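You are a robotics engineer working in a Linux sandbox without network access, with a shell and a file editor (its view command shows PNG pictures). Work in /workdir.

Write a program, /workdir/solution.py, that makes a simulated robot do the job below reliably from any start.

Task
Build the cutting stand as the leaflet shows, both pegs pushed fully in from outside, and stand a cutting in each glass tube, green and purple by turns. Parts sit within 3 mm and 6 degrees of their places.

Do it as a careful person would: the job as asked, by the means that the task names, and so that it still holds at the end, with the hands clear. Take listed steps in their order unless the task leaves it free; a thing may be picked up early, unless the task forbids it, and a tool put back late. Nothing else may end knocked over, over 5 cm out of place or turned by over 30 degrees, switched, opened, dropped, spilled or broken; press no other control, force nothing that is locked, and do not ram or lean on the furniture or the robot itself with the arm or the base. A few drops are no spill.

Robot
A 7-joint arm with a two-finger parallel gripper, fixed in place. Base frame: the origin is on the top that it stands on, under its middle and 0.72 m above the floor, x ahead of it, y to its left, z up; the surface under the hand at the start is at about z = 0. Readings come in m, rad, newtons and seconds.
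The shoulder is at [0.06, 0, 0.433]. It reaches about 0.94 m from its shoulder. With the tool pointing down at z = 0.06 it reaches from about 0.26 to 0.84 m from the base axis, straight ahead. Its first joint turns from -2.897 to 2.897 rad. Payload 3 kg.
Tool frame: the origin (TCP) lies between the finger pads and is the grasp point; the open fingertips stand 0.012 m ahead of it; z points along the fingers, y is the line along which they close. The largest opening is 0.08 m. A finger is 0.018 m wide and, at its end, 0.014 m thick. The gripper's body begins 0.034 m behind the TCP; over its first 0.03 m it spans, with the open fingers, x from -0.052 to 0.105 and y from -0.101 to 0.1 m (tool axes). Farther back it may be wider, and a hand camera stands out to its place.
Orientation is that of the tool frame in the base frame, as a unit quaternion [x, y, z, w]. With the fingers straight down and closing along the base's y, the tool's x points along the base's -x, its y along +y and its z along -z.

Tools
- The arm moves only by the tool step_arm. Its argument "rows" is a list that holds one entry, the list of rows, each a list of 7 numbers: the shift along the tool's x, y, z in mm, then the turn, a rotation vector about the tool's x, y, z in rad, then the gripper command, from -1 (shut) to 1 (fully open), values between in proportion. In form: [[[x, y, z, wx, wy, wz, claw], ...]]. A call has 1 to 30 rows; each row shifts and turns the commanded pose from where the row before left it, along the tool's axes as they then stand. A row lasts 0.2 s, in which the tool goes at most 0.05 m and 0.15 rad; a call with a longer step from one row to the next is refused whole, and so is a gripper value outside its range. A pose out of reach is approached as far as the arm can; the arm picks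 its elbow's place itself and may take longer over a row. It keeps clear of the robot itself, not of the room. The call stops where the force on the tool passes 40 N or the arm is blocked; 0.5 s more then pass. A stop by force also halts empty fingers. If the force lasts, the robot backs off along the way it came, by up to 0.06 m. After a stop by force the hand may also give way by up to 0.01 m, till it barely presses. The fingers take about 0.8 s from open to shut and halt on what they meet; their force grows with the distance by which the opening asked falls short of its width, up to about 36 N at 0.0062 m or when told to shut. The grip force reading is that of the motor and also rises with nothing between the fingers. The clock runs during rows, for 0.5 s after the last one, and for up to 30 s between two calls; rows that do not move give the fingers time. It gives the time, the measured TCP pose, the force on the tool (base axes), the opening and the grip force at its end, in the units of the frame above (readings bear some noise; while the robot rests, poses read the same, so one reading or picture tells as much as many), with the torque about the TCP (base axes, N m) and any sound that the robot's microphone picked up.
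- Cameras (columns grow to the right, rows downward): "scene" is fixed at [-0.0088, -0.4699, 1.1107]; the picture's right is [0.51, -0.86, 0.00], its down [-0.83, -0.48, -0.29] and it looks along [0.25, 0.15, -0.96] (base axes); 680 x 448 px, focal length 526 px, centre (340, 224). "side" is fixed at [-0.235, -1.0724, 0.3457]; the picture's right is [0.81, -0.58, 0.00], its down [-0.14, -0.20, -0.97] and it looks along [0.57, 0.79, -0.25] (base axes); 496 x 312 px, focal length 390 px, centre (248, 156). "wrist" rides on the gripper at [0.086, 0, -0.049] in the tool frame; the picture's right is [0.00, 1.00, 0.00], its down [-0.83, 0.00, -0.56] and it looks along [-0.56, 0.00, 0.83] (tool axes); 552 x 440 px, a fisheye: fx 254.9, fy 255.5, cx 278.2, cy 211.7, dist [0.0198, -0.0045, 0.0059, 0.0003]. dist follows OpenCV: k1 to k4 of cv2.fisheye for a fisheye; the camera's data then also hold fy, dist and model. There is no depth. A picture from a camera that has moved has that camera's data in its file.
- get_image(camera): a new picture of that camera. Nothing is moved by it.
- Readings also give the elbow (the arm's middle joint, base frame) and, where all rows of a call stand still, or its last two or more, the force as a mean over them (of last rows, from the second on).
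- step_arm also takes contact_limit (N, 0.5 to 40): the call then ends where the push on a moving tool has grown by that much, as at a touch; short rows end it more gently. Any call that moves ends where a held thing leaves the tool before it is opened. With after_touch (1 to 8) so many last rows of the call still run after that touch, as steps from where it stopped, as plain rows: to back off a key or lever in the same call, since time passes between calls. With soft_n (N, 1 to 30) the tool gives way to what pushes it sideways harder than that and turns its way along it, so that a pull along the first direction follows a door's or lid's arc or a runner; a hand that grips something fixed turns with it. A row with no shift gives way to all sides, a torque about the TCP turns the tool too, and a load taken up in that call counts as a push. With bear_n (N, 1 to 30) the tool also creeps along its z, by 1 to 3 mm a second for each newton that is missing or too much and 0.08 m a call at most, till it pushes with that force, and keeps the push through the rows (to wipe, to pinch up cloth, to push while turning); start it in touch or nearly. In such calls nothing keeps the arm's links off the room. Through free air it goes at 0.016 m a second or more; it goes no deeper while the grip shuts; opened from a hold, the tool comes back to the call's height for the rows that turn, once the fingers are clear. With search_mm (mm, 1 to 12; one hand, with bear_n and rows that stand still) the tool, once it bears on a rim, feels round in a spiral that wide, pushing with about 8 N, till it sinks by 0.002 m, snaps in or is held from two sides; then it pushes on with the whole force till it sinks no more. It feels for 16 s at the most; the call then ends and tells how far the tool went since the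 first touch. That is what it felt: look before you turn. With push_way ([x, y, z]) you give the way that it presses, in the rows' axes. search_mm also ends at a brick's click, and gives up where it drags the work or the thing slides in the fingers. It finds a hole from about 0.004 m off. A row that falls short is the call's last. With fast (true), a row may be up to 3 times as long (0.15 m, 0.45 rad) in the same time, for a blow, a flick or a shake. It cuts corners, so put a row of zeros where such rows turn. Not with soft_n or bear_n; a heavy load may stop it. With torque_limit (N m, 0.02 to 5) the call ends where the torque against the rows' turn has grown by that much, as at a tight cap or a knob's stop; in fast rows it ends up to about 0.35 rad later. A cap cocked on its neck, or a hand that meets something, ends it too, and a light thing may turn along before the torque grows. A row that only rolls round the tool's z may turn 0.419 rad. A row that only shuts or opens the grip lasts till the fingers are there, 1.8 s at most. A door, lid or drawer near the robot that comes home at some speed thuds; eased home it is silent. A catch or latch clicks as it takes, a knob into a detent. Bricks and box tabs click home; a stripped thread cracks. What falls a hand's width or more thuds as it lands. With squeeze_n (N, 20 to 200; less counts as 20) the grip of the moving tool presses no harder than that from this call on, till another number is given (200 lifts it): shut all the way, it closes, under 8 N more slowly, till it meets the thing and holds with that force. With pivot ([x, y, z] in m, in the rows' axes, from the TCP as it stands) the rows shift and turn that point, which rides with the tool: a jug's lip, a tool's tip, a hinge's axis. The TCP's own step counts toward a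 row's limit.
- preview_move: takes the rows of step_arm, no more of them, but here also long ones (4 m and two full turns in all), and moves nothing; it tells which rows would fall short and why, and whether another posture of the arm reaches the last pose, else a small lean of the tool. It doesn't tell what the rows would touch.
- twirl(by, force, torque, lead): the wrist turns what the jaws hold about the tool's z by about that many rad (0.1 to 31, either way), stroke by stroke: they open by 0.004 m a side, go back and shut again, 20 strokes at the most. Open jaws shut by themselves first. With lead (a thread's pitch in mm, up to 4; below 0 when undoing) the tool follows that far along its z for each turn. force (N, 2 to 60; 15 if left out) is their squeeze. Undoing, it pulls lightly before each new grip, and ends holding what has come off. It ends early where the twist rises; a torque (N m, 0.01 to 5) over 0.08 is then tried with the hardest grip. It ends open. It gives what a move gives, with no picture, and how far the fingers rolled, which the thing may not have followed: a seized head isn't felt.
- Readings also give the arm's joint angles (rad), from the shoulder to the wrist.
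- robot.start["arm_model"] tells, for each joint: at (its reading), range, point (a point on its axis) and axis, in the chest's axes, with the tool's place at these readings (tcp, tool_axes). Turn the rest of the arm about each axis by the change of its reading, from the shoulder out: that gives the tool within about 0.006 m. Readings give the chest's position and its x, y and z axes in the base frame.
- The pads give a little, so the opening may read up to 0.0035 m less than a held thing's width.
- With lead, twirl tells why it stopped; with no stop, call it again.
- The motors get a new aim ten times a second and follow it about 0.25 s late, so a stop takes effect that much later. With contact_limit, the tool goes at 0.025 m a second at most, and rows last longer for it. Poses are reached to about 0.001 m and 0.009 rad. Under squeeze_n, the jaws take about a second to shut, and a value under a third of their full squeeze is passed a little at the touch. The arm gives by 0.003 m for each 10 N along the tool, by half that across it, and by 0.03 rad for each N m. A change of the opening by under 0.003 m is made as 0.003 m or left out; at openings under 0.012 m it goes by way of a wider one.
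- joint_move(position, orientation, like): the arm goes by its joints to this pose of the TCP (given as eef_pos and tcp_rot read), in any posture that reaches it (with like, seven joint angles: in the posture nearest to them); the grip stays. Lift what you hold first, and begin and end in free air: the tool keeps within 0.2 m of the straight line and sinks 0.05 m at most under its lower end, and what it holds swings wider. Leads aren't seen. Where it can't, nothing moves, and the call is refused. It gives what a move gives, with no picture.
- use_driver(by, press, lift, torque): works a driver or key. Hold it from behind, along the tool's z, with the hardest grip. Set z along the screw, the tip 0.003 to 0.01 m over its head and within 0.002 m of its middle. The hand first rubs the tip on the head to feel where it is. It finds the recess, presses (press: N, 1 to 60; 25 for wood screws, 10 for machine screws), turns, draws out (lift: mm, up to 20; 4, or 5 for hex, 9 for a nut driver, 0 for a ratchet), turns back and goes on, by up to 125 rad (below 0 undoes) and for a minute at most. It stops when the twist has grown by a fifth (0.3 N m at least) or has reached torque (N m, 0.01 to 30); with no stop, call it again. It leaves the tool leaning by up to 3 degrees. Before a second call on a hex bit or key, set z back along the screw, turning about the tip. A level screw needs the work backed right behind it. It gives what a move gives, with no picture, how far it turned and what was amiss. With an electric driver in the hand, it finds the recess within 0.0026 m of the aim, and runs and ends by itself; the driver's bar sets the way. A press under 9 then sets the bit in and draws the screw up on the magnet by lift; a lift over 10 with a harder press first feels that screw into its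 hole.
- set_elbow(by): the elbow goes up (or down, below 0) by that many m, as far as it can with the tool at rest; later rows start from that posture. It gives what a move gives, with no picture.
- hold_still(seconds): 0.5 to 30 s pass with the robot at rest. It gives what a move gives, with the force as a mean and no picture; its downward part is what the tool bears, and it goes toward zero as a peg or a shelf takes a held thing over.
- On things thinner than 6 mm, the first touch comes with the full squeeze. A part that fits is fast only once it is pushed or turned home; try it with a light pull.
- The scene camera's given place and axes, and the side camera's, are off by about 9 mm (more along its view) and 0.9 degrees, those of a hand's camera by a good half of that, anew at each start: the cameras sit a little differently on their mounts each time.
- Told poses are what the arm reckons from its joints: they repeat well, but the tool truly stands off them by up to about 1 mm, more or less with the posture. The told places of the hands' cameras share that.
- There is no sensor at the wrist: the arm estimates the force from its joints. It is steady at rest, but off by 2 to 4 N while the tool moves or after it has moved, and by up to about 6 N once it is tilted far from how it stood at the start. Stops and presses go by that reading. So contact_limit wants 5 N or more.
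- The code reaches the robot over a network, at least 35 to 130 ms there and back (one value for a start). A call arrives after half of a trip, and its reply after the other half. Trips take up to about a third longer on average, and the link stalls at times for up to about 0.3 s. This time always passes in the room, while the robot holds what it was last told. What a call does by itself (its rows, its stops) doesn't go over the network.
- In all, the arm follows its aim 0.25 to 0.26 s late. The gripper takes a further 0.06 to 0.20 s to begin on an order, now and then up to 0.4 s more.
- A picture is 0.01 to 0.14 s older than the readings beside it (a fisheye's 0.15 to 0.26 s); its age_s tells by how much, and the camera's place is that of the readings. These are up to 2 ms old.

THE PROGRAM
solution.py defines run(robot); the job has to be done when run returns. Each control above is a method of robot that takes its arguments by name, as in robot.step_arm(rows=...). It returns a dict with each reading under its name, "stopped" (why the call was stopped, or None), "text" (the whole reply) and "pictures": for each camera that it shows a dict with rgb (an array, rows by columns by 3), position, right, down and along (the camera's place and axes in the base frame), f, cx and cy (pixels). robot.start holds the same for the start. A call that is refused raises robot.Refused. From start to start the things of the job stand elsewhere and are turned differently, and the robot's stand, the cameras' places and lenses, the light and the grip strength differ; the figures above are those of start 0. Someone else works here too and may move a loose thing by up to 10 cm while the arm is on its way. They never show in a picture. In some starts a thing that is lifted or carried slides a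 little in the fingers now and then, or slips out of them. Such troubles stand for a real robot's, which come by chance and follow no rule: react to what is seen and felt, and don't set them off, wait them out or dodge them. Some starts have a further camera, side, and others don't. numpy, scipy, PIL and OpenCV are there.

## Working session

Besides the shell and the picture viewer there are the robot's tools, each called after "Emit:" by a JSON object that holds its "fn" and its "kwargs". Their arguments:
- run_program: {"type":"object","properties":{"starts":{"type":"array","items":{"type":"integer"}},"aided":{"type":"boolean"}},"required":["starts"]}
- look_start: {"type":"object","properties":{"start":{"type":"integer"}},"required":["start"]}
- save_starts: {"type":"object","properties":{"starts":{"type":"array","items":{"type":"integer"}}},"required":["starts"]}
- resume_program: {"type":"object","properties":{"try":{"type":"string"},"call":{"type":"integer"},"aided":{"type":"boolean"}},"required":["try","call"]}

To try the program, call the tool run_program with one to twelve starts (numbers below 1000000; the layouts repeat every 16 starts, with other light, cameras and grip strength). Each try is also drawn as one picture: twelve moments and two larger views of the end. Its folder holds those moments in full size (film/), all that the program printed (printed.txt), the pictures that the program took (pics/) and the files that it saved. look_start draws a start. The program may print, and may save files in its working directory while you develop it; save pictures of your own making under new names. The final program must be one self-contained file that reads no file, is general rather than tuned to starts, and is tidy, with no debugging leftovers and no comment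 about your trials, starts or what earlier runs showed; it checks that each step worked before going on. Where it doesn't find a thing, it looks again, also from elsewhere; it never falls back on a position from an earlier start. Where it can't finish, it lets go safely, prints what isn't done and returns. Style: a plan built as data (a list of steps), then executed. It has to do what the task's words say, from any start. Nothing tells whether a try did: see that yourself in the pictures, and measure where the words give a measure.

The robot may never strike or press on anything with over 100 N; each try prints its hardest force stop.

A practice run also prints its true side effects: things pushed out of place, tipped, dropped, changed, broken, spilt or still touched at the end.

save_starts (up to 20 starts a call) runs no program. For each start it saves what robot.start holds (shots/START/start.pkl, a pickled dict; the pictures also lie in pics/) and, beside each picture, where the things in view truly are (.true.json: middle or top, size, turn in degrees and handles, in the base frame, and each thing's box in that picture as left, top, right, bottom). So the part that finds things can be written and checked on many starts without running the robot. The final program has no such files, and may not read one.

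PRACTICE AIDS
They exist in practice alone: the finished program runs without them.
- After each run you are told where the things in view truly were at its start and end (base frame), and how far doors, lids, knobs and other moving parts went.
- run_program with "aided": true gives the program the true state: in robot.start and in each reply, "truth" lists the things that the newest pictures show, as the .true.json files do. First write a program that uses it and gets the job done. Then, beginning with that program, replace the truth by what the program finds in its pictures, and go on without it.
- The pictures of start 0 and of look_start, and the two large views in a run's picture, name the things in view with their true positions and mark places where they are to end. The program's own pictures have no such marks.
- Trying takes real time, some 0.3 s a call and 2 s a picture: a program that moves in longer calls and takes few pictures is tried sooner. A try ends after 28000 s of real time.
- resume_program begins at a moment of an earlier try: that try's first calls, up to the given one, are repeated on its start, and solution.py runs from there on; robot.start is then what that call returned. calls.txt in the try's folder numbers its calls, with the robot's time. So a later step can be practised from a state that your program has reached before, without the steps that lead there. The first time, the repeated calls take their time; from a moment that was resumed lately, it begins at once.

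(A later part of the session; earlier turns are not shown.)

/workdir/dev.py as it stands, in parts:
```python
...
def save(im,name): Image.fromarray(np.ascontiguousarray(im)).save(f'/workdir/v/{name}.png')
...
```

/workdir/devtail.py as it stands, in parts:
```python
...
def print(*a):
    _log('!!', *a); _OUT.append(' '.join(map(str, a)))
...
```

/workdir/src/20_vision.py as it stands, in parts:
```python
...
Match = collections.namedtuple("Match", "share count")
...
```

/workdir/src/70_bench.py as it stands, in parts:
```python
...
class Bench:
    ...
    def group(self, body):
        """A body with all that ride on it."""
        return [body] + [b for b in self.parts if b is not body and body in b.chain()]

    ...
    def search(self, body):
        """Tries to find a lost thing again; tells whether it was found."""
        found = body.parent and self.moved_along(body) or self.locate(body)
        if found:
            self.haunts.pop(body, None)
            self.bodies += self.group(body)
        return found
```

```bash
cd /workdir && python - <<'E'
import re,glob
for f in sorted(glob.glob('runs/03[01]_start*/log.txt')):
    L=open(f).read().split('\n'); out=[]; last=None
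    for l in L:
        m=re.search(r'sight \w+ cutting Match.*count=(\d+)\) \[(.*)\]',l)
        if m: last=float(m.group(2).split()[2])
        if ('=== step' in l or l.startswith('!!')) and last is not None: out.append(last); last=None
    print(f[5:16],out)
E
cat src/75_work.py
```

```text
030_start18 [0.65, 1.89, 1.39, 1.85, 1.9, 0.04, 0.65, 0.35, 0.51, -0.35]
030_start19 [-0.13, 6.45, 1.06, -0.44]
030_start22 [1.05, 1.51, 1.2, 1.5, 0.93, 0.18, 0.42, 0.08, 0.1, 1.12]
030_start23 [0.13, 3.14, -1.1, 0.48, 1.88, 0.59, 0.85, -0.87, 0.36, 1.43]
030_start26 [2.42, -0.07, 0.25, 0.95, 1.53, 2.2, 7.87, 0.45, 0.74, -1.0]
030_start27 []
030_start29 [3.72, 4.45, 0.39, 5.25]
030_start31 [3.79, 0.75, -0.3, 0.34, 3.26, 0.92, -0.01, 5.62, 1.19, 1.84]
031_start16 [-0.74, -0.6, -0.45, 0.81, 0.23, 0.37, 0.75, -0.04, 0.53, 0.73]
031_start24 [2.42, 1.76, 1.3, 0.77, 2.65, 1.32, -0.92, 0.75, -1.55, 1.82]
031_start28 [1.92, 0.61, 1.97, 1.37, 1.47, 0.17, 0.55, 0.87, -0.38, 0.96]
031_start33 [0.54, 0.92, 2.62, 0.8, 0.59, 0.71, -2.16, 3.47, -0.89, 0.75]
031_start36 [2.91, -0.22, 1.18, 3.44, -1.71, 3.39, -0.36, 2.98, 3.48, 1.03]
031_start37 [6.74, 0.99, 0.63, -0.37, 1.59, 0.96, 6.45, 1.03, 5.23, -0.62]
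031_start41 [1.35, 1.33, 0.48, -0.09, 1.13, 1.08, 0.8, 1.82, 0.15, 2.73]
031_start43 [0.7, 1.13, 1.24, 2.19, 11.67, 0.1, 1.69, 1.29, 11.17, 1.8]
031_start45 [1.07, 0.93, -0.1, 1.98, 1.24, 0.63, 1.54, 1.07, 0.47, 2.42]
031_start46 [0.96, 1.93, -0.58, 1.55, 0.87, 1.21, -0.56, 1.15, 2.08, 0.16]


# ---------------------------------------------------------------- handling the parts

PLACED = spread([2, 2, 1.2], [0.25, 0.25, 1])           # the stand, as a close picture may show it
RESTING = spread([3, 3, 1], [0.7, 0.7, 4])              # a loose part, likewise
IN_HAND = spread([0.45, 0.3, 0.45], 0.35)               # a held part, in the tool's axes
PLAY = {"end": spread([0.4, 0.4, 0.2], [0.3, 0.6, 1]), "rail": spread([0.4, 0.4, 0.2], [0.5, 0.1, 0.15]),
        "peg": spread([2, 0.4, 0.4], [4, 2, 2]), "tube": spread([0.6, 0.6, 0.5], [0.5, 0.5, 1])}
# How things may have moved since the last look: a loose part, the stand, a part in the fingers.
NUDGES = mixes([steps(12, 2), steps(12, 2), 0], [0, 0, steps(8, 2)])
SHOVES = mixes([steps(20, 1), steps(5, 1), 0], [0, 0, steps(1.5, 0.5)])
SLIDES = mixes([steps(6, 1), 0, steps(6, 1)], [0, steps(12, 0.5), 0])
# Pushed along its length, the stand leans on its loose ends before it slides.
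LEANS = np.concatenate([shove @ (np.eye(4) + np.multiply.outer(steps(0.08, 0.01), np.outer([1, 0, 0, 0], [0, 0, 1, 0])))
                        for shove in mixes([steps(12, 1), steps(2, 1), 0], [0, 0, steps(0.5, 0.5)])])
# The opening (m) and the squeeze (N) that a grip asks for. A stem is held by its give, as a shut grip would crush it.
CLASPS = collections.defaultdict(lambda: (0.0, 200), tube=(0.0, 25), cutting=(0.002, 200))


class Handler:
    """Takes parts, keeps track of them in the hand and lets them go."""

    def __init__(self, bench):
        self.bench, self.arm, self.base = bench, bench.arm, bench.base
        self.homes = {}         # where each part on the stand belongs, in the base's axes
        self.part = None        # the part in the hand ...
        self.grip = None        # ... the grip on it ...
        self.anchor = None      # ... and where it should be in the tool's axes
        self.view = None        # the last picture of the stand ...
        self.stand = None       # ... and its pose in it, with its lean
        self.way_out = []       # poses of the tool that lead back to free air
        self.missed = []        # things to be searched for
        self.close_ups = {}     # the last close pictures of the cutting that is to be taken next
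        self.origins = {}       # where the things that may be slid aside stood at first
        self.put_off = set()    # the cuttings that have been left for later
        self.snags = collections.Counter()      # how much oftener taking a part has failed than it was given more room

    def lose(self, body, why, stray=30):
        """Notes that a thing has to be searched for, and gives the trouble that this is."""
        if body is self.part:
            self.part = None
        else:
            self.bench.suspect(body, stray)
        self.homes.pop(body, None)
        self.bench.lose(body)
        self.missed.append(body)
        return Trouble(f"the {body.name} {why}")

    def holding(self):
        arm = self.arm
        return arm.squeeze > 3 and arm.width > arm.opening + 0.0007 and abs(arm.width + 0.001 - self.grip.width) < 0.0035

    def check_hold(self):
        if self.part and not self.holding():
            raise self.lose(self.part, "slipped out of the fingers")

    def glide(self, corners, touch=12, speed=0.06):
        arrived = self.arm.glide(corners, speed, touch, rest=True)
        self.check_hold()
        return arrived

    def ease(self, corners, touch):
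        """Glides, and takes the last bit slowly, as it ends close to something hard."""
        near = blend(corners[-1], corners[-2], min(0.005 / gap(*corners[-2:])[0], 1))
        return self.glide(corners[:-1] + [near], touch) and self.glide(corners[-1:], touch, 0.008)

    def leave(self):
        """Takes the hand back to free air."""
        way, self.way_out = self.way_out, []
        for T in way:
            if not any(self.glide([T], touch) for touch in (10, 20)):
                raise Trouble("the hand is caught")

    # ------------------------------------------------------------ looking

    def recognise(self, part, views):
        """Measures where a loose part rests, and makes sure that the last of the views shows it there."""
        T, bodies, board = part.at(), self.bench.bodies, self.bench.board
        before = part.T, board.T
        if part.kind == "cutting":
            fit_cutting(part, views, bodies, spread([2, 2, 3], [1.5, 1.5, 10]))
            match = cutting_match(part, views[-1:], bodies)
        elif part.parent is board:      # its rack tells more of a glass tube's place than its own faint edges
            match, _ = track(board, self.bench.levelled(board), PLACED, NUDGES, views, bodies, [(part, part.T, PLAY["tube"])])
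            part.T, board.T = inv(self.bench.levelled(board)) @ part.at(), self.bench.levelled(board)
        else:
            upright = inv(pose(T[:3, 3])) @ T
            match, _ = track(part, part.T, in_axes(T, RESTING), inv(upright) @ NUDGES @ upright, views, bodies)
        note("recognise", part.name, match, show(inv(T) @ part.at()))  # dev
        if match.share < 0.5 or match.count < 4:
            part.T, board.T = before
            raise self.lose(part, "isn't where it was", 60)

    def examine(self, part):
        """Measures a loose part closely, from two sides."""
        views = []
        for _ in range(2):
            views.append(self.bench.look_at(self.bench.outline(part), 0.2, views, steep=0.4, stem=part.at()[:3, 2]))
        self.recognise(part, views)
        self.close_ups = {part: views}

    def measure_held(self, view):
        part, bodies, last = self.part, self.bench.bodies, self.part.T
        if part.kind == "cutting":
            pads = frame(self.grip.T[2, 3] * EZ, EZ, np.cross(self.anchor[1, :3], EZ))
            swivel = 1.5 if view.shows(carry(view.tool @ self.anchor, BARE[:1]), bodies)[0] else 0.1
            for wide in (spread([0.5, 0.4, 2.5], [0.7, swivel, 8]), spread([2, 0.4, 5], [1, 8, 16])):
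                part.T = self.anchor
                match = fit_cutting(part, [view], bodies, wide, pads)
                if stem_shows(part, [view], bodies, 1):
                    break
            else:
                part.T = last
        else:
            pieces = len(view.edges(part, bodies))
            if pieces < 8:
                return
            sags = pose(np.outer(np.arange(0, 26, 0.5) * MM, unit(self.arm.T[2, :3] * [-1, 0, -1])))
            for slides in {"peg": [SLIDES], "tube": [sags]}.get(part.kind, [sags, SLIDES]):
                match, slid = track(part, self.anchor, in_axes(part.T, IN_HAND), inv(part.T) @ slides @ part.T,
                                    [view], bodies, doubt=0.12 + 4 / pieces)
                if slid:
                    self.anchor = part.T
                if match.share > 0.7:
                    break
        note("    held", round(match.share, 2), match.count, show(part.T @ self.grip.T))  # dev

    def measure(self):
        """Looks, and measures the part in the hand and the stand with what is on it. Tells whether the stand showed."""
        view, bench, base = self.arm.look(), self.bench, self.base
        self.check_hold()
        if self.part:
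            self.measure_held(view)
        jumps = LEANS if self.part and self.part.kind == "peg" else SHOVES
        riders = [(body, home, PLAY[body.kind]) for body, home in self.homes.items() if body.kind in PLAY]
        before = {body: body.T for body in bench.group(base)}
        match, jumped = track(base, bench.levelled(base), PLACED, jumps, [view], bench.bodies, riders)
        upright = abs(base.T[2, 3] - BASE_TOP * MM) < 0.004 and np.abs(base.T[2, :2]).max() < 1.3 * DEG
        found = match.share > 0.55 and upright
        if not found:
            for body, T in before.items():
                body.T = T
        self.view, self.stand, (x, y, _, position) = view, base.T, base.T[:3].T
        base.T = frame(position, np.cross(x, y), x)
        note("    stand", round(match.share, 2), match.count, jumped, show(base.T), "lean", round(x @ self.stand[:3, 2] / DEG, 1))  # dev
        return found or match.count < 15

    def find_stand(self):
        """Makes sure that the stand is where it's thought to be, if need be by a look from elsewhere."""
        if not self.measure():
            last, q = self.base.T, self.arm.q
            trouble = self.lose(self.base, "has moved", 100)
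            self.tidy_up()
            if self.base not in self.bench.bodies or gap(last, self.base.T)[0] > 0.005 or gap(last, self.base.T)[1] > 2 * DEG:
                raise trouble
            self.bench.go(q)
            self.measure()

    # ------------------------------------------------------------ taking and letting go

    def come(self, q, opening):
        """Takes the empty hand to a posture, and sets its opening."""
        if opening < self.arm.opening:
            self.arm.jaws(opening)
        self.bench.go(q)
        if opening > self.arm.opening:
            self.arm.jaws(opening)

    def fetch(self, take):
        """Takes a part, unless a last look shows it too far from where the take was planned."""
        arm, part, grip = self.arm, take.part, take.grip
        planned = part.at() @ grip.T
        self.bench.tried.append(planned)
        self.come(take.q, grip.opening)
        views = self.close_ups.pop(part, []) + [arm.look()]
        self.recognise(part, views)
        tool = part.at() @ grip.T
        if part.kind in ("tube", "cutting"):
            tool = moved(planned, carry(part.at(), grip.T[2, 3] * EZ) - carry(planned @ inv(grip.T), grip.T[2, 3] * EZ))
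        distance, angle = gap(planned, tool)
        if distance > 0.005 or angle > 6 * DEG:
            self.close_ups = {part: views} if part.kind == "cutting" else {}
            self.bench.tried.pop()
            return
        self.way_out = shifted(tool, take.approach[::-1])
        self.snags[part] += 1
        self.ease(shifted(tool, take.approach + [0 * EZ]), 10)
        if gap(arm.T, tool)[0] > 0.003:
            raise self.lose(part, "couldn't be reached")
        arm.jaws(*CLASPS[part.kind])
        self.grip = grip
        note("width", arm.width, "squeeze", arm.squeeze, "off", show(inv(tool) @ arm.T))  # dev
        if not self.holding():
            arm.jaws(grip.opening)
            raise self.lose(part, "wasn't caught")
        self.anchor = pinched(part.kind, inv(arm.T) @ part.at(), grip)
        self.part, part.parent, part.T = part, arm.hand, self.anchor
        self.way_out = shifted(arm.aim, take.lift)
        self.leave()
        self.bench.tried.pop()
        self.snags[part] = 0

    def drag(self, body, slide):
        """Slides a large thing over the table."""
        arm, bench, self.grip = self.arm, self.bench, slide.grip
        self.come(slide.q, slide.grip.opening)
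        match, _ = track(body, bench.levelled(body), PLACED, NUDGES, [arm.look()], bench.bodies)
        note("drag", body.name, match, show(body.T), show(slide.goal))  # dev
        if match.share < 0.55:
            raise self.lose(body, "has moved", 100)
        tool = bench.levelled(body) @ slide.grip.T
        self.way_out = [moved(tool, 0.06 * EZ)]
        self.glide(self.way_out + [tool], 6)
        arm.jaws(*CLASPS[body.kind])
        note("width", arm.width, "squeeze", arm.squeeze, "off", show(inv(tool) @ arm.T))  # dev
        if self.holding():
            start = arm.T
            self.glide([slide.goal @ inv(bench.levelled(body)) @ arm.aim], 28)
            body.T = arm.T @ inv(start) @ body.T
        arm.jaws(slide.grip.opening)
        self.way_out = [moved(arm.aim, 0.06 * EZ)]
        self.lose(body, "was slid aside")

    def origin(self, body):
        return self.origins.setdefault(body, self.bench.levelled(body))

    def sweep(self, move):
        """Pushes a cutting aside with the fingertips; if they land on its stem, they roll it along."""
        arm, (above, down, across, up) = self.arm, move.tools
        self.bench.tried.append(down)
        self.come(move.q, 0.0)
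        self.way_out = [above]
        self.glide([above, down @ spot(0, 0, 1.5 * move.rolls)], 7)
        stroke = (across - down)[:3, 3]
        note("sweep", move.rolls, show(inv(down) @ arm.T), arm.force)  # dev
        if move.rolls:
            arm.wipe(stroke)
        else:
            self.glide([moved(arm.aim, stroke)], 8)
        note("swept", show(inv(across) @ arm.T), arm.force)  # dev
        arm.look()  # dev
        self.way_out = [moved(arm.aim, (up - across)[:3, 3])]

    def would_free(self, cutting, move, T, seat):
        """Whether a cutting could be taken if a move left it in this pose."""
        board = self.bench.board
        kept = cutting.parent, cutting.T, board.T
        cutting.parent, cutting.T, board.T = None, T, move.goal if isinstance(move, Slide) else board.T
        take, _ = self.choose([cutting], seat)
        cutting.parent, cutting.T, board.T = kept
        return take is not None

    def plan_loosening(self, cutting, seat):
        """The best move to give a cutting more room, its pose after that, and whether it can be taken then."""
        options = list(itertools.islice(Loosener(self.bench, cutting).moves(self.origin(self.bench.board)), 8))
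        if not options:
            raise Trouble(f"no way to take the {cutting.name}")
        for move, worth, T in options:
            if worth > -MM and self.would_free(cutting, move, T, seat):
                return move, T, True
        return options[0][0], options[0][2], False

    def loosen(self, cutting, seat):
        """Gives a cutting that the hand can't get at more room. If that looks hard, the other cuttings go first."""
        board, (move, T, frees) = self.bench.board, self.plan_loosening(cutting, seat)
        note("loosen", type(move).__name__, frees, show(inv(board.T) @ T))  # dev
        others = [part for part in self.bench.parts if part.kind == "cutting" and part.name != cutting.name and part not in self.homes]
        if others and not frees and cutting not in self.put_off:
            self.put_off.add(cutting)
            raise Trouble(f"the {cutting.name} is hard to get at")
        self.snags[cutting] = max(self.snags[cutting] - 1, -1)
        if isinstance(move, Slide):
            self.drag(board, move)
        else:
            self.sweep(move)
        cutting.parent, cutting.T, self.close_ups = None, T, {}
        self.lose(cutting, "was moved aside", 40)

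    def plan_put(self, seat):
        """How to put the held part at a seat; None if it can't be done with this grip."""
        return Planner(self.bench, self.part).best_put([self.grip._replace(T=inv(self.part.T))], seat)[1]

    def release(self, retreat, parent=None):
        part, self.part = self.part, None
        part.ride(parent)
        self.arm.jaws(self.grip.opening)
        self.way_out = shifted(self.arm.aim, retreat)

    def sink(self, bottom):
        """Lowers the held tube to a height, and feels for the hole wherever it bears on a rim."""
        def short():
            return self.part.at()[2, 3] - bottom

        self.glide([moved(self.arm.aim, -(short() + 0.003) * EZ)], 7)
        before = np.inf
        while 0.002 < short() < before - 0.004:
            before = short()
            note("  short", before / MM)  # dev
            self.arm.feel(-EZ)
            self.check_hold()
        if short() > 0.002:
            self.measure_held(self.arm.look())
        note("  short", short() / MM)  # dev
        if short() > 0.004:
            raise Trouble("the tube doesn't go in")

    def plan_parking(self, seat):
        """How to put the held part down; if it can be, such that a new grip then leads to the seat."""
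        part, puts = self.part, []
        while len(puts) < 8 and (put := self.plan_put(Planner(self.bench, part).parking([put.goal for put in puts]))):
            if seat is None or self.best_take(Body(part.name, part.shape, put.goal, kind=part.kind), seat, "seat"):
                return put
            puts.append(put)
        if not puts:
            raise Trouble(f"no place to put the {part.name} down")
        return puts[0]

    def park(self, seat=None):
        """Puts the held part down on the table, on its way to a seat."""
        part, put = self.part, self.plan_parking(seat)
        self.bench.go(put.q)
        self.check_hold()
        self.measure_held(self.arm.look())
        tool = put.goal @ inv(part.T)
        self.way_out = shifted(tool, put.way)
        if part.kind == "tube":
            self.glide(self.way_out, 7)
            self.sink(put.goal[2, 3])
        else:
            self.ease(self.way_out + [tool], 7)
        self.release(put.retreat)
        self.leave()
        self.lose(part, "was put down")

    def let_go(self):
        """Puts down what is still in the hand, if need be straight below, and takes the hand clear."""
        with contextlib.suppress(*self.arm.mishaps):
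            self.leave()
            if self.part:
                self.park()
        if self.part:
            above = self.arm.aim
            self.arm.glide([moved(above, -above[2, 3] * EZ)], touch=7)
            self.release([])
            self.arm.glide([above], touch=12)

    def tidy_up(self):
        """Takes the hand to free air, and finds what has been lost."""
        self.check_hold()
        self.leave()
        while self.missed:
            self.bench.search(self.missed.pop(0))

    def best_take(self, part, seat, purpose):
        """The best take of a part that leads to the seat, to a parking place, or to one by any grip that will hold."""
        planner = Planner(self.bench, part, grazing=purpose == "rescue" and part.kind == "cutting")
        if part.kind != "cutting":
            options = skewed_grips(part) if purpose == "rescue" else grips(part.kind)
        elif purpose == "rescue":
            options = scant_grips(part, planner.room, (0.8 + self.snags[part]) * MM)
        else:
            options = stem_grips(part)
        return options and planner.best_take(options, seat if purpose == "seat" else planner.parking())

    def choose(self, parts, seat):
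        """The best take of one of these parts, if any, and whether it leads to the seat or only to a better place."""
        for purpose in ("seat", "parking", "rescue"):
            takes = [take for part in parts if (take := self.best_take(part, seat, purpose))]
            if takes:
                return min(takes, key=lambda take: take.cost), purpose == "seat"
        return None, False

    def bring(self, name, seat):
        """Gets a part of this name into the hand, and gives the way to put it at the seat."""
        bench = self.bench
        for _ in range(14):
            self.tidy_up()
            if self.part:
                put = self.plan_put(seat) if self.part.name == name else None
                if put:
                    return put
                self.park(seat if self.part.name == name else None)
                continue
            loose = [part for part in bench.parts if part.name == name and part not in self.homes]
            known = [part for part in loose if part in bench.bodies]
            if not known and not bench.search(loose[0]):
                raise Trouble(f"the {name} is nowhere to be seen")
            known = known or loose[:1]
            take, direct = self.choose(known, seat)
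            part = take.part if take else known[0]
            note("take", name, direct, take and (round(take.cost, 1), show(take.grip.T)))  # dev
            if part.kind == "cutting" and part not in self.close_ups:
                self.examine(part)
            elif take:
                self.fetch(take)
                if self.part and not direct:
                    self.park(seat)
            elif part.kind == "cutting":
                self.loosen(part, seat)
            else:
                raise Trouble(f"no way to take the {name}")
        raise Trouble(f"the {name} can't be brought to its place")
```

```bash
cd /workdir && grep -n '!!' runs/031_start24/log.txt runs/031_start28/log.txt | cut -c1-150; for s in 24 28; do n=$(grep -n "tube doesn't go in" runs/031_start$s/log.txt | head -1 | cut -d: -f1); sed -n "$((n-22)),$((n+3))p" runs/031_start$s/log.txt | cut -c1-170; echo; done; cat src/40_arm.py
```

```text
runs/031_start24/log.txt:314:!! tube 2 in the stand: the tube doesn't go in
runs/031_start24/log.txt:371:!! tube 4 in the stand: the tube doesn't go in
runs/031_start24/log.txt:599:!! The stand is built, with a cutting in each tube.
runs/031_start28/log.txt:308:!! tube 3 in the stand: the tube doesn't go in
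runs/031_start28/log.txt:563:!! The stand is built, with a cutting in each tube.
[337]     stand 0.84 394 False [ 313.13 -114.91   21.71    0.79    0.12  -97.51] lean 0.0
[337]   before [ 0.06 -0.23  0.59]
  [338] STOP row 9 touch F=[0.7, 1.9, -1.8]
[338]   short -0.716564560943024
[341]     stand 0.86 311 False [ 311.7  -114.5    21.69   -0.      0.14  -97.41] lean -0.0
[341]   sight tube Match(share=0.8109387843667165, count=18) [ 0.26 -0.04 -0.08  0.12  0.27  0.  ]
[341] === step tube 2 in the stand t 564.2 cpu 85
[341] take tube True (np.float64(1.4), array([   0.,    0.,  102., -180.,    0., -150.]))
[344] recognise tube Match(share=0.8416919393711636, count=372) [ 0.37  0.13 -0.04  0.03  0.06 -0.07]
[347] width 0.0246 squeeze 23.7 off [-0.05  0.13 -0.04  0.14 -0.21 -0.02]
[353]     held 0.85 40 [0.29 0.23 0.04 0.09 0.16 0.08]
[353]     stand 0.8 349 False [ 312.28 -114.78   21.91    0.19    0.06  -97.51] lean -0.0
[355]       land [-1.3  -0.45]
[356]       land [-1.13 -0.43]
[357]       land [0.76 0.5 ]
[358]     held 0.85 40 [0.43 0.22 0.03 0.07 0.17 0.08]
[358]     stand 0.85 377 False [ 312.94 -114.95   21.5     0.63    0.12  -97.41] lean -0.0
[358]   before [0.41 0.26 0.77]
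  [359] STOP row 2 touch F=[-0.4, 1.3, 0.0]
[359]   short 73.66207710099388
[362]     held 0.74 34 [0.6  0.64 0.31 0.07 0.05 0.08]
[362]   short 71.57147234445286
!! tube 2 in the stand: the tube doesn't go in
[362] === step tube 3 in the stand t 618.9 cpu 87
[367]     held 0.6 39 [ 0.06  0.72 -0.02  0.16  0.28  0.08]
[369]   short -2.3818897926501155

  [319] STOP row 2 touch F=[1.2, 0.6, 1.8]
[319]   short 72.76839849941831
  [320] STOP row 2: it sank and bears again, or is held from two sides; the commanded pose is now the measured one F=[0.9, -0.3, 2.0]
[320]   short -2.0625929363443616
[323]     stand 0.8 269 False [334.57 342.38  21.96  -0.25   0.02  70.33] lean 0.0
[323]   sight tube Match(share=0.37531085604244907, count=19) [-0.02 -0.15  0.1   0.2  -0.08 -0.  ]
[327]     stand 0.88 518 False [334.74 342.01  22.09  -0.03   0.11  70.31] lean -0.0
[327]   sight tube Match(share=0.7603535474047941, count=21) [ 0.05 -0.03  0.14  0.14  0.01  0.  ]
[327] === step tube 3 in the stand t 553.6 cpu 81
[327] take tube True (np.float64(0.4), array([  0.,   0., 102., 180.,   0., -45.]))
[331] recognise tube Match(share=0.9000478345105912, count=312) [-0.39 -0.08 -0.34  0.05  0.09 -0.01]
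[334] width 0.0249 squeeze 25.3 off [-0.22  0.14  0.26 -0.26  0.02  0.29]
[340]     held 0.64 40 [ 0.09  0.16 -0.54  0.24 -0.06 -0.28]
[340]     stand 0.82 344 False [334.44 342.16  21.87  -0.14   0.11  70.17] lean 0.0
[342]       land [-0.23  0.09]
[343]     held 0.74 40 [ 0.29  0.13 -0.52  0.23 -0.06 -0.28]
[343]     stand 0.76 286 False [334.48 342.3   21.59  -0.15   0.09  70.2 ] lean -0.0
[343]   before [-0.55  0.03  0.23]
  [344] STOP row 2 touch F=[-0.9, 1.2, 3.0]
[344]   short 73.42998315133472
[347]     held 0.54 38 [ 0.08 -0.37 -0.12 -0.12 -0.1  -0.28]
[347]   short 70.43195975485322
!! tube 3 in the stand: the tube doesn't go in
[347] === step tube 4 in the stand t 607.3 cpu 84
[352]     held 0.59 38 [-0.07 -0.19 -0.46 -0.02 -0.03 -0.28]
  [354] STOP row 9 touch F=[0.2, 2.7, 2.2]



# ---------------------------------------------------------------- driving the arm

WIDEST = 0.08
ROW_TIME = 0.2


class Arm:
    """The robot's controls, in terms of poses in the base frame."""

    def __init__(self, robot):
        self.robot = robot
        self.mishaps = (Trouble, robot.Refused, ValueError, LookupError)       # what may end a step early
        self.hand = Body("hand", None)
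        self.mounts = collections.defaultdict(Mount)
        self._note(robot.start)
        self.aim = self.T       # the commanded pose, from which the next rows go on
        self.opening = min(self.width, WIDEST)
        self.first = {name: self._view(name, picture) for name, picture in robot.start["pictures"].items()}
        self.at_rest = True

    @property
    def T(self):
        return self.hand.T

    def _note(self, reply):
        self.hand.T = pose(reply["eef_pos"])
        self.hand.T[:3, :3] = Rotation.from_quat(reply["tcp_rot"]).as_matrix()
        self.q, self.stopped = np.array(reply["joint angles"], float), reply.get("stopped")
        self.width, self.squeeze = reply["width"], reply["grasp_force"]
        self.force = np.array(reply["force"], float)  # dev
        self.hand.shape = hand_shape(round(self.width, 3))
        self.at_rest = False

    def _view(self, camera, picture):
        return View(picture, self.mounts[camera], self.T, round(self.width, 3))

    def _send(self, moves, **options):
        claw = float(np.clip(2 * self.opening / WIDEST - 1, -1, 1))
        rows = [[float(v) for v in move * [1e3, 1e3, 1e3, 1, 1, 1]] + [claw] for move in moves]
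        self._note(self.robot.step_arm(rows=[rows], **options))

    def _arrived(self, aim):
        """Notes the commanded pose, unless the tool has stayed far from it."""
        distance, angle = gap(self.T, aim)
        near = distance < 0.005 and angle < 0.04
        self.aim = aim if near else self.T
        return near

    def glide(self, corners, speed=0.06, touch=None, rest=False, **options):
        """Goes straight from pose to pose; touch (N) ends it at a contact. Tells whether it got there."""
        way = [self.aim] + list(corners)
        poses = line_up(way, speed * ROW_TIME, 0.06)
        moves = [twist(move) for move in inv(poses[:-1]) @ poses[1:]] + [np.zeros(6)] * (2 if rest else 0)
        if touch:
            options["contact_limit"] = touch
        for some in np.array_split(np.array(moves), -(-len(moves) // 30)):
            self._send(some, **options)
            if self.stopped:
                poses = line_up(way, 0.0003, 0.003)
                self._arrived(poses[np.argmin(((poses - self.T)[:, :3] ** 2 @ [0.01, 0.01, 0.01, 1]).sum(1))])
                return False
        self.at_rest = rest
        return self._arrived(way[-1])

    def land(self, T, tip, axis, tolerances):
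        """Goes to T, and comes at it anew along an axis till a tip is as near to its place as the tolerances ask.

        tip is in the tool's axes; each tolerance is a direction, divided by the miss that is allowed along it.
        """
        way = [T]
        for _ in range(8):
            self.aim = blend(self.aim, self.T, 0.4)
            if not self.glide(way, touch=10, rest=True):
                return False
            note("      land", (carry(self.T, tip) - carry(T, tip)) @ tolerances.T)  # dev
            if np.linalg.norm(tolerances @ (carry(self.T, tip) - carry(T, tip))) < 1:
                break
            way = [moved(T, 0.002 * axis), T]
        return True

    def feel(self, way):
        """Presses the held thing along a way and feels round for a hole, till it sinks no more."""
        self._send(np.zeros((2, 6)), bear_n=8, search_mm=4, push_way=(way @ self.T[:3, :3]).tolist())
        self.aim = self.T

    def wipe(self, stroke):
        """Goes along a stroke with the fingertips bearing lightly on what is under them."""
        count = int(np.linalg.norm(stroke) / 0.003) + 1
        move = np.append(stroke @ self.T[:3, :3] / count, np.zeros(3))
        self._send([0 * move] * 4 + [move] * count, bear_n=5)
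        self.aim = self.T

    def jaws(self, opening, squeeze=None):
        self.opening = min(opening, WIDEST)
        self._send(np.zeros((3, 6)), **({"squeeze_n": squeeze} if squeeze else {}))
        self.at_rest = True

    def swing(self, q):
        """Goes by its joints to this posture, in halves if the robot won't do it at once. Tells whether it got there."""
        T = forward(q)[0]
        try:
            self._note(self.robot.joint_move(position=T[:3, 3].tolist(), like=q.tolist(),
                                             orientation=Rotation.from_matrix(T[:3, :3]).as_quat().tolist()))
        except self.robot.Refused:
            return np.abs(q - self.q).max() > 0.6 and self.swing((self.q + q) / 2) and self.swing(q)
        self._arrived(T)
        return not self.stopped

    def look(self, camera="wrist"):
        if not self.at_rest:
            self._send(np.zeros((1, 6)))
            self.at_rest = True
        view = self._view(camera, self.robot.get_image(camera=camera)["pictures"][camera])
        self.hand.T = view.tool
        return view
```

```bash
cd /workdir && cat t58.py; ./py t58.py 031_start24 357 359 360 361 | cut -c1-700; ./py t58.py 031_start28 344 345 346 | cut -c1-700; sed -n '/tube 2 in the stand t 564/,/green cutting in tube 1/p' runs/031_start24/log.txt | grep -v 'stand 0\|land' | cut -c1-150 | tail -75
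```

```text
from dev import *
run=sys.argv[1]; L,N=run_data(run)
for n in map(int,sys.argv[2:]):
    name,kw,r=L[n]
    if isinstance(r,str) or "eef_pos" not in r: print(n,name,r if isinstance(r,str) else ""); continue
    print(n,name,{k:v for k,v in kw.items() if k not in('rows',)}, np.array(kw['rows'][0]).sum(0)[:6].round(1) if 'rows' in kw else '', show(toolof(r)),'F',r['force'],'T',r['ft_torque'],'w',r['width'],r['grasp_force'],(r.get('stopped') or '')[:30])
357 step_arm {'contact_limit': 10} [ 0.2 -0.   0.   0.   0.  -0. ] [ 307.1  -155.    205.2   179.98    0.32  -97.54] F [-0.6, 1.2, -2.2] T [-0.17, 0.04, 0.14] w 0.0246 24.0 
359 step_arm {'contact_limit': 7} [ 0.3  0.2 88.8 -0.   0.   0. ] [ 307.2  -154.5   193.1   179.98    0.32  -97.54] F [-0.4, 1.3, 0.0] T [-0.15, -0.05, 0.14] w 0.0246 23.7 stopped in row 2: the force on
360 step_arm {'bear_n': 8, 'search_mm': 4, 'push_way': [0.005645168549889826, -0.00037207701994312805, 0.9999839966873142]} [0. 0. 0. 0. 0. 0.] [ 308.6  -156.5   191.3  -179.7     0.34  -97.54] F [0.5, 2.7, 4.6] T [0.09, 0.3, 0.04] w 0.0239 21.8 
361 step_arm {} [0. 0. 0. 0. 0. 0.] [ 308.6  -156.6   191.3  -179.7     0.34  -97.54] F [0.2, 2.7, 4.6] T [0.07, 0.28, 0.04] w 0.0239 21.2 
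344 step_arm {'contact_limit': 7} [-0.3 -0.2 88.2 -0.   0.  -0. ] [334.5  342.8  192.5  179.93  -0.25 -95.27] F [-0.9, 1.2, 3.0] T [-0.01, -0.19, 0.24] w 0.0249 24.7 stopped in row 2: the force on
345 step_arm {'bear_n': 8, 'search_mm': 4, 'push_way': [-0.004302270487264121, -0.0012175105607545769, 0.9999900040183848]} [0. 0. 0. 0. 0. 0.] [ 333.1   346.8   189.9  -179.89   -0.73  -94.62] F [-2.1, -2.8, 8.9] T [0.14, -0.05, 0.08] w 0.0243 25.2 
346 step_arm {} [0. 0. 0. 0. 0. 0.] [ 333.1   346.8   189.9  -179.89   -0.73  -94.62] F [-1.9, -2.6, 9.0] T [0.15, -0.05, 0.08] w 0.0243 24.4 
[412]     held 0.8 37 [ 0.45  0.31 -0.52  0.17  0.13  0.04]
[412]   before [-0.31 -0.11 -0.12]
  [413] STOP row 2 touch F=[0.7, 0.9, -1.1]
[413]   short 72.88829378139415
  [414] STOP row 2: it sank and bears again, or is held from two sides; the commanded pose is now the measured one F=[2.6, -0.1, 0.8]
[414]   short 30.12822754114724
[417]     held 0.55 17 [ 0.31  0.26 -0.51  0.12  0.16  0.04]
[417]   short 28.594340892264643
!! tube 4 in the stand: the tube doesn't go in
[417] === step tube 5 in the stand t 756.6 cpu 99
[422]     held 0.53 36 [ 0.46 -0.2  -0.25 -0.11  0.08  0.04]
  [424] STOP row 9 touch F=[2.2, 3.0, -1.5]
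[424]   short 34.2473132545432
  [425] STOP row 2: it sank and bears again, or is held from two sides; the commanded pose is now the measured one F=[-0.6, 1.1, -2.1]
[425]   short -3.548921417374555
[433]   candidate tube 0.9 Match(share=0.7834603907074028, count=30) [ 215.95 -440.25    7.33    0.13    0.12  -89.94]
[433]   candidate tube -0.05 Match(share=0.7931231231194913, count=61) [ 215.   -341.11    9.09   -0.34   -0.47  -90.04]
[433]   candidate tube -0.16 Match(share=0.7030898108014039, count=35) [ 213.67 -390.3     8.79   -0.93   -0.1   -90.04]
[433]   candidate tube 0.89 Match(share=0.7665560433523722, count=30) [ 216.07 -439.93    8.17    0.23    0.33  -90.04]
[433]   candidate tube 0.29 Match(share=0.4593012927993607, count=28) [ 214.83 -490.1     7.46   -1.26    0.17  -90.03]
[433]   candidate tube 0.02 Match(share=0.43379736990951745, count=49) [ 214.94 -539.94    7.17   -0.92   -1.17  -90.02]
[433]   candidate tube 0.11 Match(share=0.8495304733514786, count=4) [321.88 -35.8   17.72   0.86  -0.19 -97.42]
[433]   candidate tube 0.42 Match(share=0.5735870140389544, count=17) [316.71 -75.32  17.71  -0.47   1.63 -97.43]
[433]   candidate tube -0.07 Match(share=0.8641166097340098, count=18) [ 311.18 -115.69   17.57    0.08   -0.75  -97.42]
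[433]   candidate tube 0.12 Match(share=0.35685417097029754, count=11) [ 306.59 -155.05   17.69    0.96    0.45  -97.42]
[433]   candidate tube -0.14 Match(share=0.8681866588263676, count=11) [ 301.09 -194.59   18.13    0.08    0.39  -97.42]
[433]   candidate tube -0.05 Match(share=0.7882278002708357, count=61) [ 215.45 -339.51    9.      0.31    0.04    0.  ]
[433]   candidate tube -0.05 Match(share=0.7882278002708357, count=61) [ 215.45 -339.51    9.      0.29   -0.12   30.  ]
[433]   candidate tube -0.05 Match(share=0.7882278002708357, count=61) [ 215.45 -339.51    9.      0.19   -0.25   60.  ]
[433]   candidate tube -0.05 Match(share=0.7882278002708356, count=61) [ 215.45 -339.51    9.      0.04   -0.31   90.  ]
[433]   candidate tube -0.05 Match(share=0.7882278002708357, count=61) [ 215.45 -339.51    9.     -0.12   -0.29  120.  ]
[433]   candidate tube -0.05 Match(share=0.7882278002708356, count=61) [ 215.45 -339.51    9.     -0.25   -0.19  150.  ]
[433]   candidate tube -0.05 Match(share=0.7882278002708357, count=61) [ 215.45 -339.51    9.     -0.31   -0.04 -180.  ]
[433]   candidate tube -0.05 Match(share=0.7882278002708356, count=61) [ 215.45 -339.51    9.     -0.29    0.12 -150.  ]
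[433]   candidate tube -0.05 Match(share=0.7882278002708356, count=61) [ 215.45 -339.51    9.     -0.19    0.25 -120.  ]
[433]   candidate tube -0.05 Match(share=0.7882278002708357, count=61) [ 215.45 -339.51    9.     -0.04    0.31  -90.  ]
[433]   candidate tube -0.05 Match(share=0.7882278002708357, count=61) [ 215.45 -339.51    9.      0.12    0.29  -60.  ]
[433]   candidate tube -0.05 Match(share=0.7882278002708356, count=61) [ 215.45 -339.51    9.      0.25    0.19  -30.  ]
[433] search tube True [ 0. -0.  8.  0.  0. -0.]
[433] take tube True (np.float64(1.8), array([   0.,    0.,  102., -180.,    0., -150.]))
[436] recognise tube Match(share=0.8700908445626419, count=350) [ 0.12  0.03 -0.06 -0.07  0.08  0.  ]
[439] width 0.0239 squeeze 20.9 off [-0.03  0.38  0.14  0.    0.   -0.04]
[445]     held 0.73 37 [ 0.12  0.17 -0.15  0.23  0.06  0.04]
[448]     held 0.82 36 [ 0.38  0.11 -0.11  0.14  0.04  0.04]
[448]   before [0.07 0.32 0.18]
  [449] STOP row 6 touch F=[-0.3, 0.0, 0.9]
[449]   short 30.975455896390578
  [450] STOP row 2: it sank and bears again, or is held from two sides; the commanded pose is now the measured one F=[-0.2, 2.2, -0.2]
[450]   short -0.9246570375421522
[453]   sight tube Match(share=0.5490407991731905, count=19) [ 0.06  0.09  0.06 -0.04  0.11 -0.  ]
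[456]   sight tube Match(share=0.8859022173684898, count=29) [ 0.58  0.25 -0.02 -0.22  0.21 -0.  ]
[456] === step tube 2 in the stand t 846.9 cpu 108
[456] take tube True (np.float64(1.4), array([  0.,   0., 102., 180.,   0., 150.]))
[459] recognise tube Match(share=0.89204309447698, count=321) [ 0.06 -0.11 -0.17  0.13  0.16  0.05]
[462] width 0.0246 squeeze 23.7 off [ 0.03  0.33 -0.07  0.    0.    0.12]
[468]     held 0.79 40 [-0.    0.23 -0.13  0.17  0.23 -0.17]
[473]     held 0.81 40 [ 0.07  0.21 -0.17  0.14  0.23 -0.17]
[473]   before [0.36 0.36 0.77]
  [474] STOP row 2 touch F=[1.5, 1.8, 0.7]
[474]   short 72.972669935546
  [475] STOP row 2: it sank and bears again, or is held from two sides; the commanded pose is now the measured one F=[0.8, 0.8, 0.0]
[475]   short 29.093002602256245
[476]   short -3.687381841264513
[479]   sight tube Match(share=0.7368611742597109, count=21) [-0.15  0.27 -0.14 -0.38 -0.16  0.  ]
[479] === step tube 4 in the stand t 924.6 cpu 111
[479] take tube True (np.float64(1.6), array([   0.,    0.,  102., -180.,    0., -135.]))
[482] recognise tube Match(share=0.9162392597877761, count=270) [-0.32 -0.3  -0.03 -0.01  0.01 -0.05]
[485] width 0.0248 squeeze 20.7 off [-0.17  0.18  0.07  0.06 -0.15  0.04]
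[490]     held 0.67 42 [ 0.1   0.62 -0.    0.2   0.21  0.01]
[494]     held 0.83 42 [ 0.02  0.34 -0.2   0.07  0.28  0.01]
[494]   before [-0.23  0.25  0.46]
  [495] STOP row 9 touch F=[1.3, 1.1, -0.1]
[495]   short -1.2397741945307517
[498]   sight tube Match(share=0.6296834470992236, count=19) [ 0.06  0.07 -0.   -0.15  0.04  0.  ]
[498] === step green cutting in tube 1 t 965.2 cpu 115
```

```bash
cd /workdir && cat t66.py; sed -n '/^LEAFLET_LEAN/,/^def hand_shape/p' src/10_shapes.py; sed -n '/^def hand_shape/,/^def /p' src/10_shapes.py; ls runs/030_start19/film; python - <<'E'
from PIL import Image
im=Image.open('runs/030_start19/film/11_%s'%[f for f in __import__('os').listdir('runs/030_start19/film') if f.startswith('11_')][0][3:]); print(im.size)
im=Image.open('runs/030_start19/film.png'); im.crop((0,600,1280,1000)).save('v/e19.png')
E
```

```text
from t24 import *
import dev, warnings; warnings.simplefilter('ignore')
run,n=sys.argv[1],int(sys.argv[2])
L,N=run_data(run)
w=bench_at(run,n); b=w.bench; st=[x for x in N if x[0]<=n][-1][2]['step']; step=PLAN[st[0]][st[1]]
org=w.origin(b.board)
c=[p for p in b.parts if p.name==step.part and p not in w.homes and p in b.bodies][0]
lo=Loosener(b,c); marks=carry(c.at(),STEM_MARKS)
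print('leaves',carry(c.at(),LEAVES[[4,18,10,24]])*1e3, 'from shoulder',np.linalg.norm((marks[-1]-SHOULDER)[:2]))
for point,push,mark in lo.pushes(marks):
    tools,costs,past=lo.fingers_behind(point,push,mark>11)
    print(mark,(carry(inv(org),point)*1e3).round(),(push@org[:3,:3]).round(1),len(tools),np.isfinite(costs).sum(),(np.isfinite(costs)&past).sum())
for worth,T,plan in sorted((o for o in lo.sweeps()),key=lambda o:-o[0])[:14]:
    o,stroke,rolls=plan.args
    print(round(worth*1e3,1),rolls,'at',(carry(inv(org),carry(o[0],[0,0,.012]))*1e3).round(),'by',(stroke@org[:3,:3]*1e3).round(),None if T is None else (carry(inv(org)@T,[[0,0,0],[0,0,.13]])*1e3).round().ravel(),bool(plan()))
LEAFLET_LEAN = pose([0, 0, 0.003], -30 * DEG * EX)


def leaflet_shape():
    """Origin in the middle of the lower edge, z up the page, y behind it, where its prop and foot are."""
    s = Shape(14.0).solid([-210, 0, 0], [210, 170, 297]).oblong([0, 0, 148.5], [210, 0, 148.5], 1, 1, -1)
    s.oblong([101.5, 0, 46], [91, 0, 28], 1, 0, -1)
    for height in (96, 183, 269):
        s.line([-200, 0, height], [200, 0, height], -EY)
    return s


def counter_shape():
    """The kitchen counter with what stands on it, in the board's axes."""
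    return Shape(opaque=False).solid([-345, 424, 0], [900, 1200, 185]).solid([-345, 680, 0], [900, 1200, 450])


def mounting_shape():
    """The robot's plate with the pedestal and the pole, and the arm's foot, in the base frame."""
    s = Shape().solid([-198, -131, 68], [147, 217, 100]).solid([-195, 138, 100], [-131, 202, 1200])
    for x, y in ((110, 45), (85, 85), (45, 110)):
        s.solid([-x, -y, 0], [x, y, 68])
    return s.solid([-102, -96, 100], [90, 96, 190]).solid([-30, -62, 100], [130, 62, 250])


def table_shape():
    return Shape(opaque=False).solid([-2000, -2000, -200], [2000, 2000, 0])


@functools.lru_cache(None)
def hand_shape(opening, camera=True):
def hand_shape(opening, camera=True):
    """The fingers, the body with its box, the flange and the camera, in the tool's axes."""
    s, y = Shape(), opening / MM / 2
    for inner, outer, low, high in ((0, 14, -6, 12), (7, 22, -18, -4), (12, 27, -36, -16)):
        s.solid([-9.5, y + inner, low], [9.5, y + outer, high]).solid([-9.5, -y - outer, low], [9.5, -y - inner, high])
    s.solid([-23, -103, -60], [23, 103, -34]).solid([-32, -105, -125], [32, 105, -60])
    s.solid([-53, -18, -84], [-23, 18, -37]).solid([-75, -75, -152], [45, 45, -108])
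    return s.solid([68, -17, -88], [110, 17, -38]).solid([28, -7, -102], [80, 7, -68]) if camera else s


class Body:
    """A thing with its pose T: in the base frame, or in the axes of the body that it rides on."""

    def __init__(self, name, shape, T=None, parent=None, kind=None, colour=None):
        self.name, self.shape, self.kind, self.colour = name, shape, kind or name, colour
        self.T, self.parent = np.eye(4) if T is None else T, parent

    def chain(self):
        """The body itself and all that carry it."""
        return [self] + (self.parent.chain() if self.parent else [])

    def at(self, tool=None):
        """The pose in the base frame; tool, if given, stands for the pose of the hand."""
        if self.name == "hand" and tool is not None:
            return tool
        return self.parent.at(tool) @ self.T if self.parent else self.T

    def ride(self, parent):
        """Stays where it is, but goes with this body from now on."""
        T = self.at()
        self.parent, self.T = parent, inv(parent.at()) @ T if parent else T

    def put(self, T):
        self.T = inv(self.parent.at()) @ T if self.parent else T
00_0s.png
01_73s.png
02_160s.png
03_249s.png
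04_386s.png
05_595s.png
06_919s.png
07_1131s.png
08_1396s.png
09_1725s.png
10_2356s.png
11_2732s.png
(640, 400)
```

View /workdir/v/e19.png

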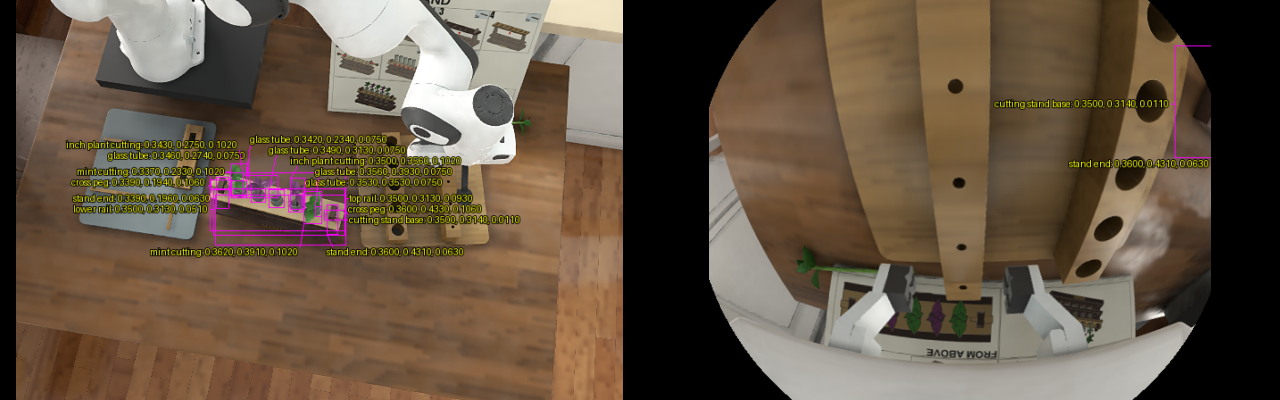

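```bash
cd /workdir && grep -n 'loosen\|sweep\|swept\|search green\|=== step green' runs/030_start19/log.txt | cut -c1-150 | tail -40; ls runs/030_start19/pics | head -5; python - <<'E'
from PIL import Image
import glob
fs=sorted(glob.glob('runs/030_start19/pics/*.png'))[:3]; print(fs)
ims=[Image.open(f).convert('RGB') for f in fs if 'wrist' not in f]
W=sum(i.width for i in ims); o=Image.new('RGB',(W,448)); x=0
for i in ims: o.paste(i,(x,0)); x+=i.width
o.save('v/s19.png')
E
```

```text
443:[899] search green cutting True [ 76.28 690.39   1.65 -82.05 -52.55   3.93]
447:[906] loosen Slide -5.5 [  82.7   257.62    2.5     0.    -85.51 -159.02]
451:[914] === step green cutting in tube 3 t 1705.9 cpu 240
453:[933] search green cutting True [ 76.69 692.35   7.23 -71.67 -83.15  -8.15]
457:[939] loosen Slide -5.3 [  91.76  232.23    2.5     0.    -85.51 -159.17]
461:[966] search green cutting True [ 75.79 689.98  -0.77 -79.98 -51.5    1.69]
465:[973] loosen Slide -5.6 [  81.21  257.06    2.5     0.    -85.51 -159.03]
469:[1000] search green cutting True [ 75.65 689.41  -1.77 -80.85 -36.84   3.86]
473:[1007] loosen Slide -5.3 [  92.52  232.62    2.5     0.    -85.51 -159.18]
477:[1034] search green cutting True [ 76.09 691.07   3.24 -65.87 -78.3  -13.98]
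481:[1041] loosen Slide -5.4 [  82.96  256.11    2.5    -0.    -85.51 -159.73]
485:[1067] search green cutting True [ 77.75 692.05   8.47 -83.24 -72.11   4.26]
489:[1074] loosen Slide -5.4 [  92.93  231.62    2.5     0.    -85.51 -159.4 ]
493:[1101] search green cutting True [ 76.   690.68  -2.13 -80.13 -45.09   2.86]
497:[1108] loosen Slide -5.4 [  82.94  256.43    2.5     0.    -85.51 -159.16]
501:[1134] search green cutting True [ 77.3  691.05   5.77 -78.44 -70.04  -0.52]
505:[1141] loosen Slide -5.5 [  92.54  231.95    2.5     0.    -85.51 -159.54]
509:[1149] === step green cutting in tube 3 t 2138.2 cpu 303
511:[1168] search green cutting True [ 75.63 691.1    1.41 -76.98 -58.66  -1.78]
515:[1176] loosen Slide -5.7 [  83.06  257.44    2.5     0.    -85.51 -159.51]
519:[1202] search green cutting True [ 78.82 690.94   6.57 -83.37 -57.68   5.57]
523:[1209] loosen Slide -5.4 [  91.98  231.11    2.5     0.    -85.51 -159.12]
527:[1236] search green cutting True [ 76.05 691.41   2.8  -83.75 -41.6    6.15]
531:[1242] loosen Slide -4.9 [  82.4   256.82    2.5     0.    -85.51 -158.84]
535:[1269] search green cutting True [  75.31  691.87    6.59   87.47  -39.36 -169.33]
539:[1275] loosen Slide -6.1 [  88.21  233.09    2.5    -0.    -85.51 -159.88]
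543:[1302] search green cutting True [ 77.1  690.41   4.21 -85.62 -41.54   8.08]
547:[1309] loosen Slide -0.1 [ 201.17  110.01   10.5     0.    -88.77 -115.84]
551:[1335] search green cutting False [189.66 791.87  10.5   -0.   -88.77 -14.61]
552:[1347] search green cutting False [189.66 791.87  10.5   -0.   -88.77 -14.61]
553:[1359] search green cutting False [189.66 791.87  10.5   -0.   -88.77 -14.61]
554:[1372] search green cutting False [189.66 791.87  10.5   -0.   -88.77 -14.61]
555:[1384] search green cutting False [189.66 791.87  10.5   -0.   -88.77 -14.61]
556:[1397] search green cutting False [189.66 791.87  10.5   -0.   -88.77 -14.61]
557:[1411] search green cutting False [189.66 791.87  10.5   -0.   -88.77 -14.61]
558:[1423] search green cutting False [189.66 791.87  10.5   -0.   -88.77 -14.61]
559:[1435] search green cutting True [ 74.2  692.44   2.23  75.97  68.02 175.52]
563:[1441] loosen Slide -3.5 [-186.7   139.97   10.5     0.    -88.77  -88.91]
567:[1468] search green cutting True [  76.7   692.31    8.7    24.64  -86.87 -104.74]
571:[1476] loosen Slide -4.9 [-127.72  188.67   10.5     0.    -88.77  -95.1 ]
000_scene.json
000_scene.png
000_side.json
000_side.png
000_wrist.json
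['runs/030_start19/pics/000_scene.png', 'runs/030_start19/pics/000_side.png', 'runs/030_start19/pics/000_wrist.png']
```

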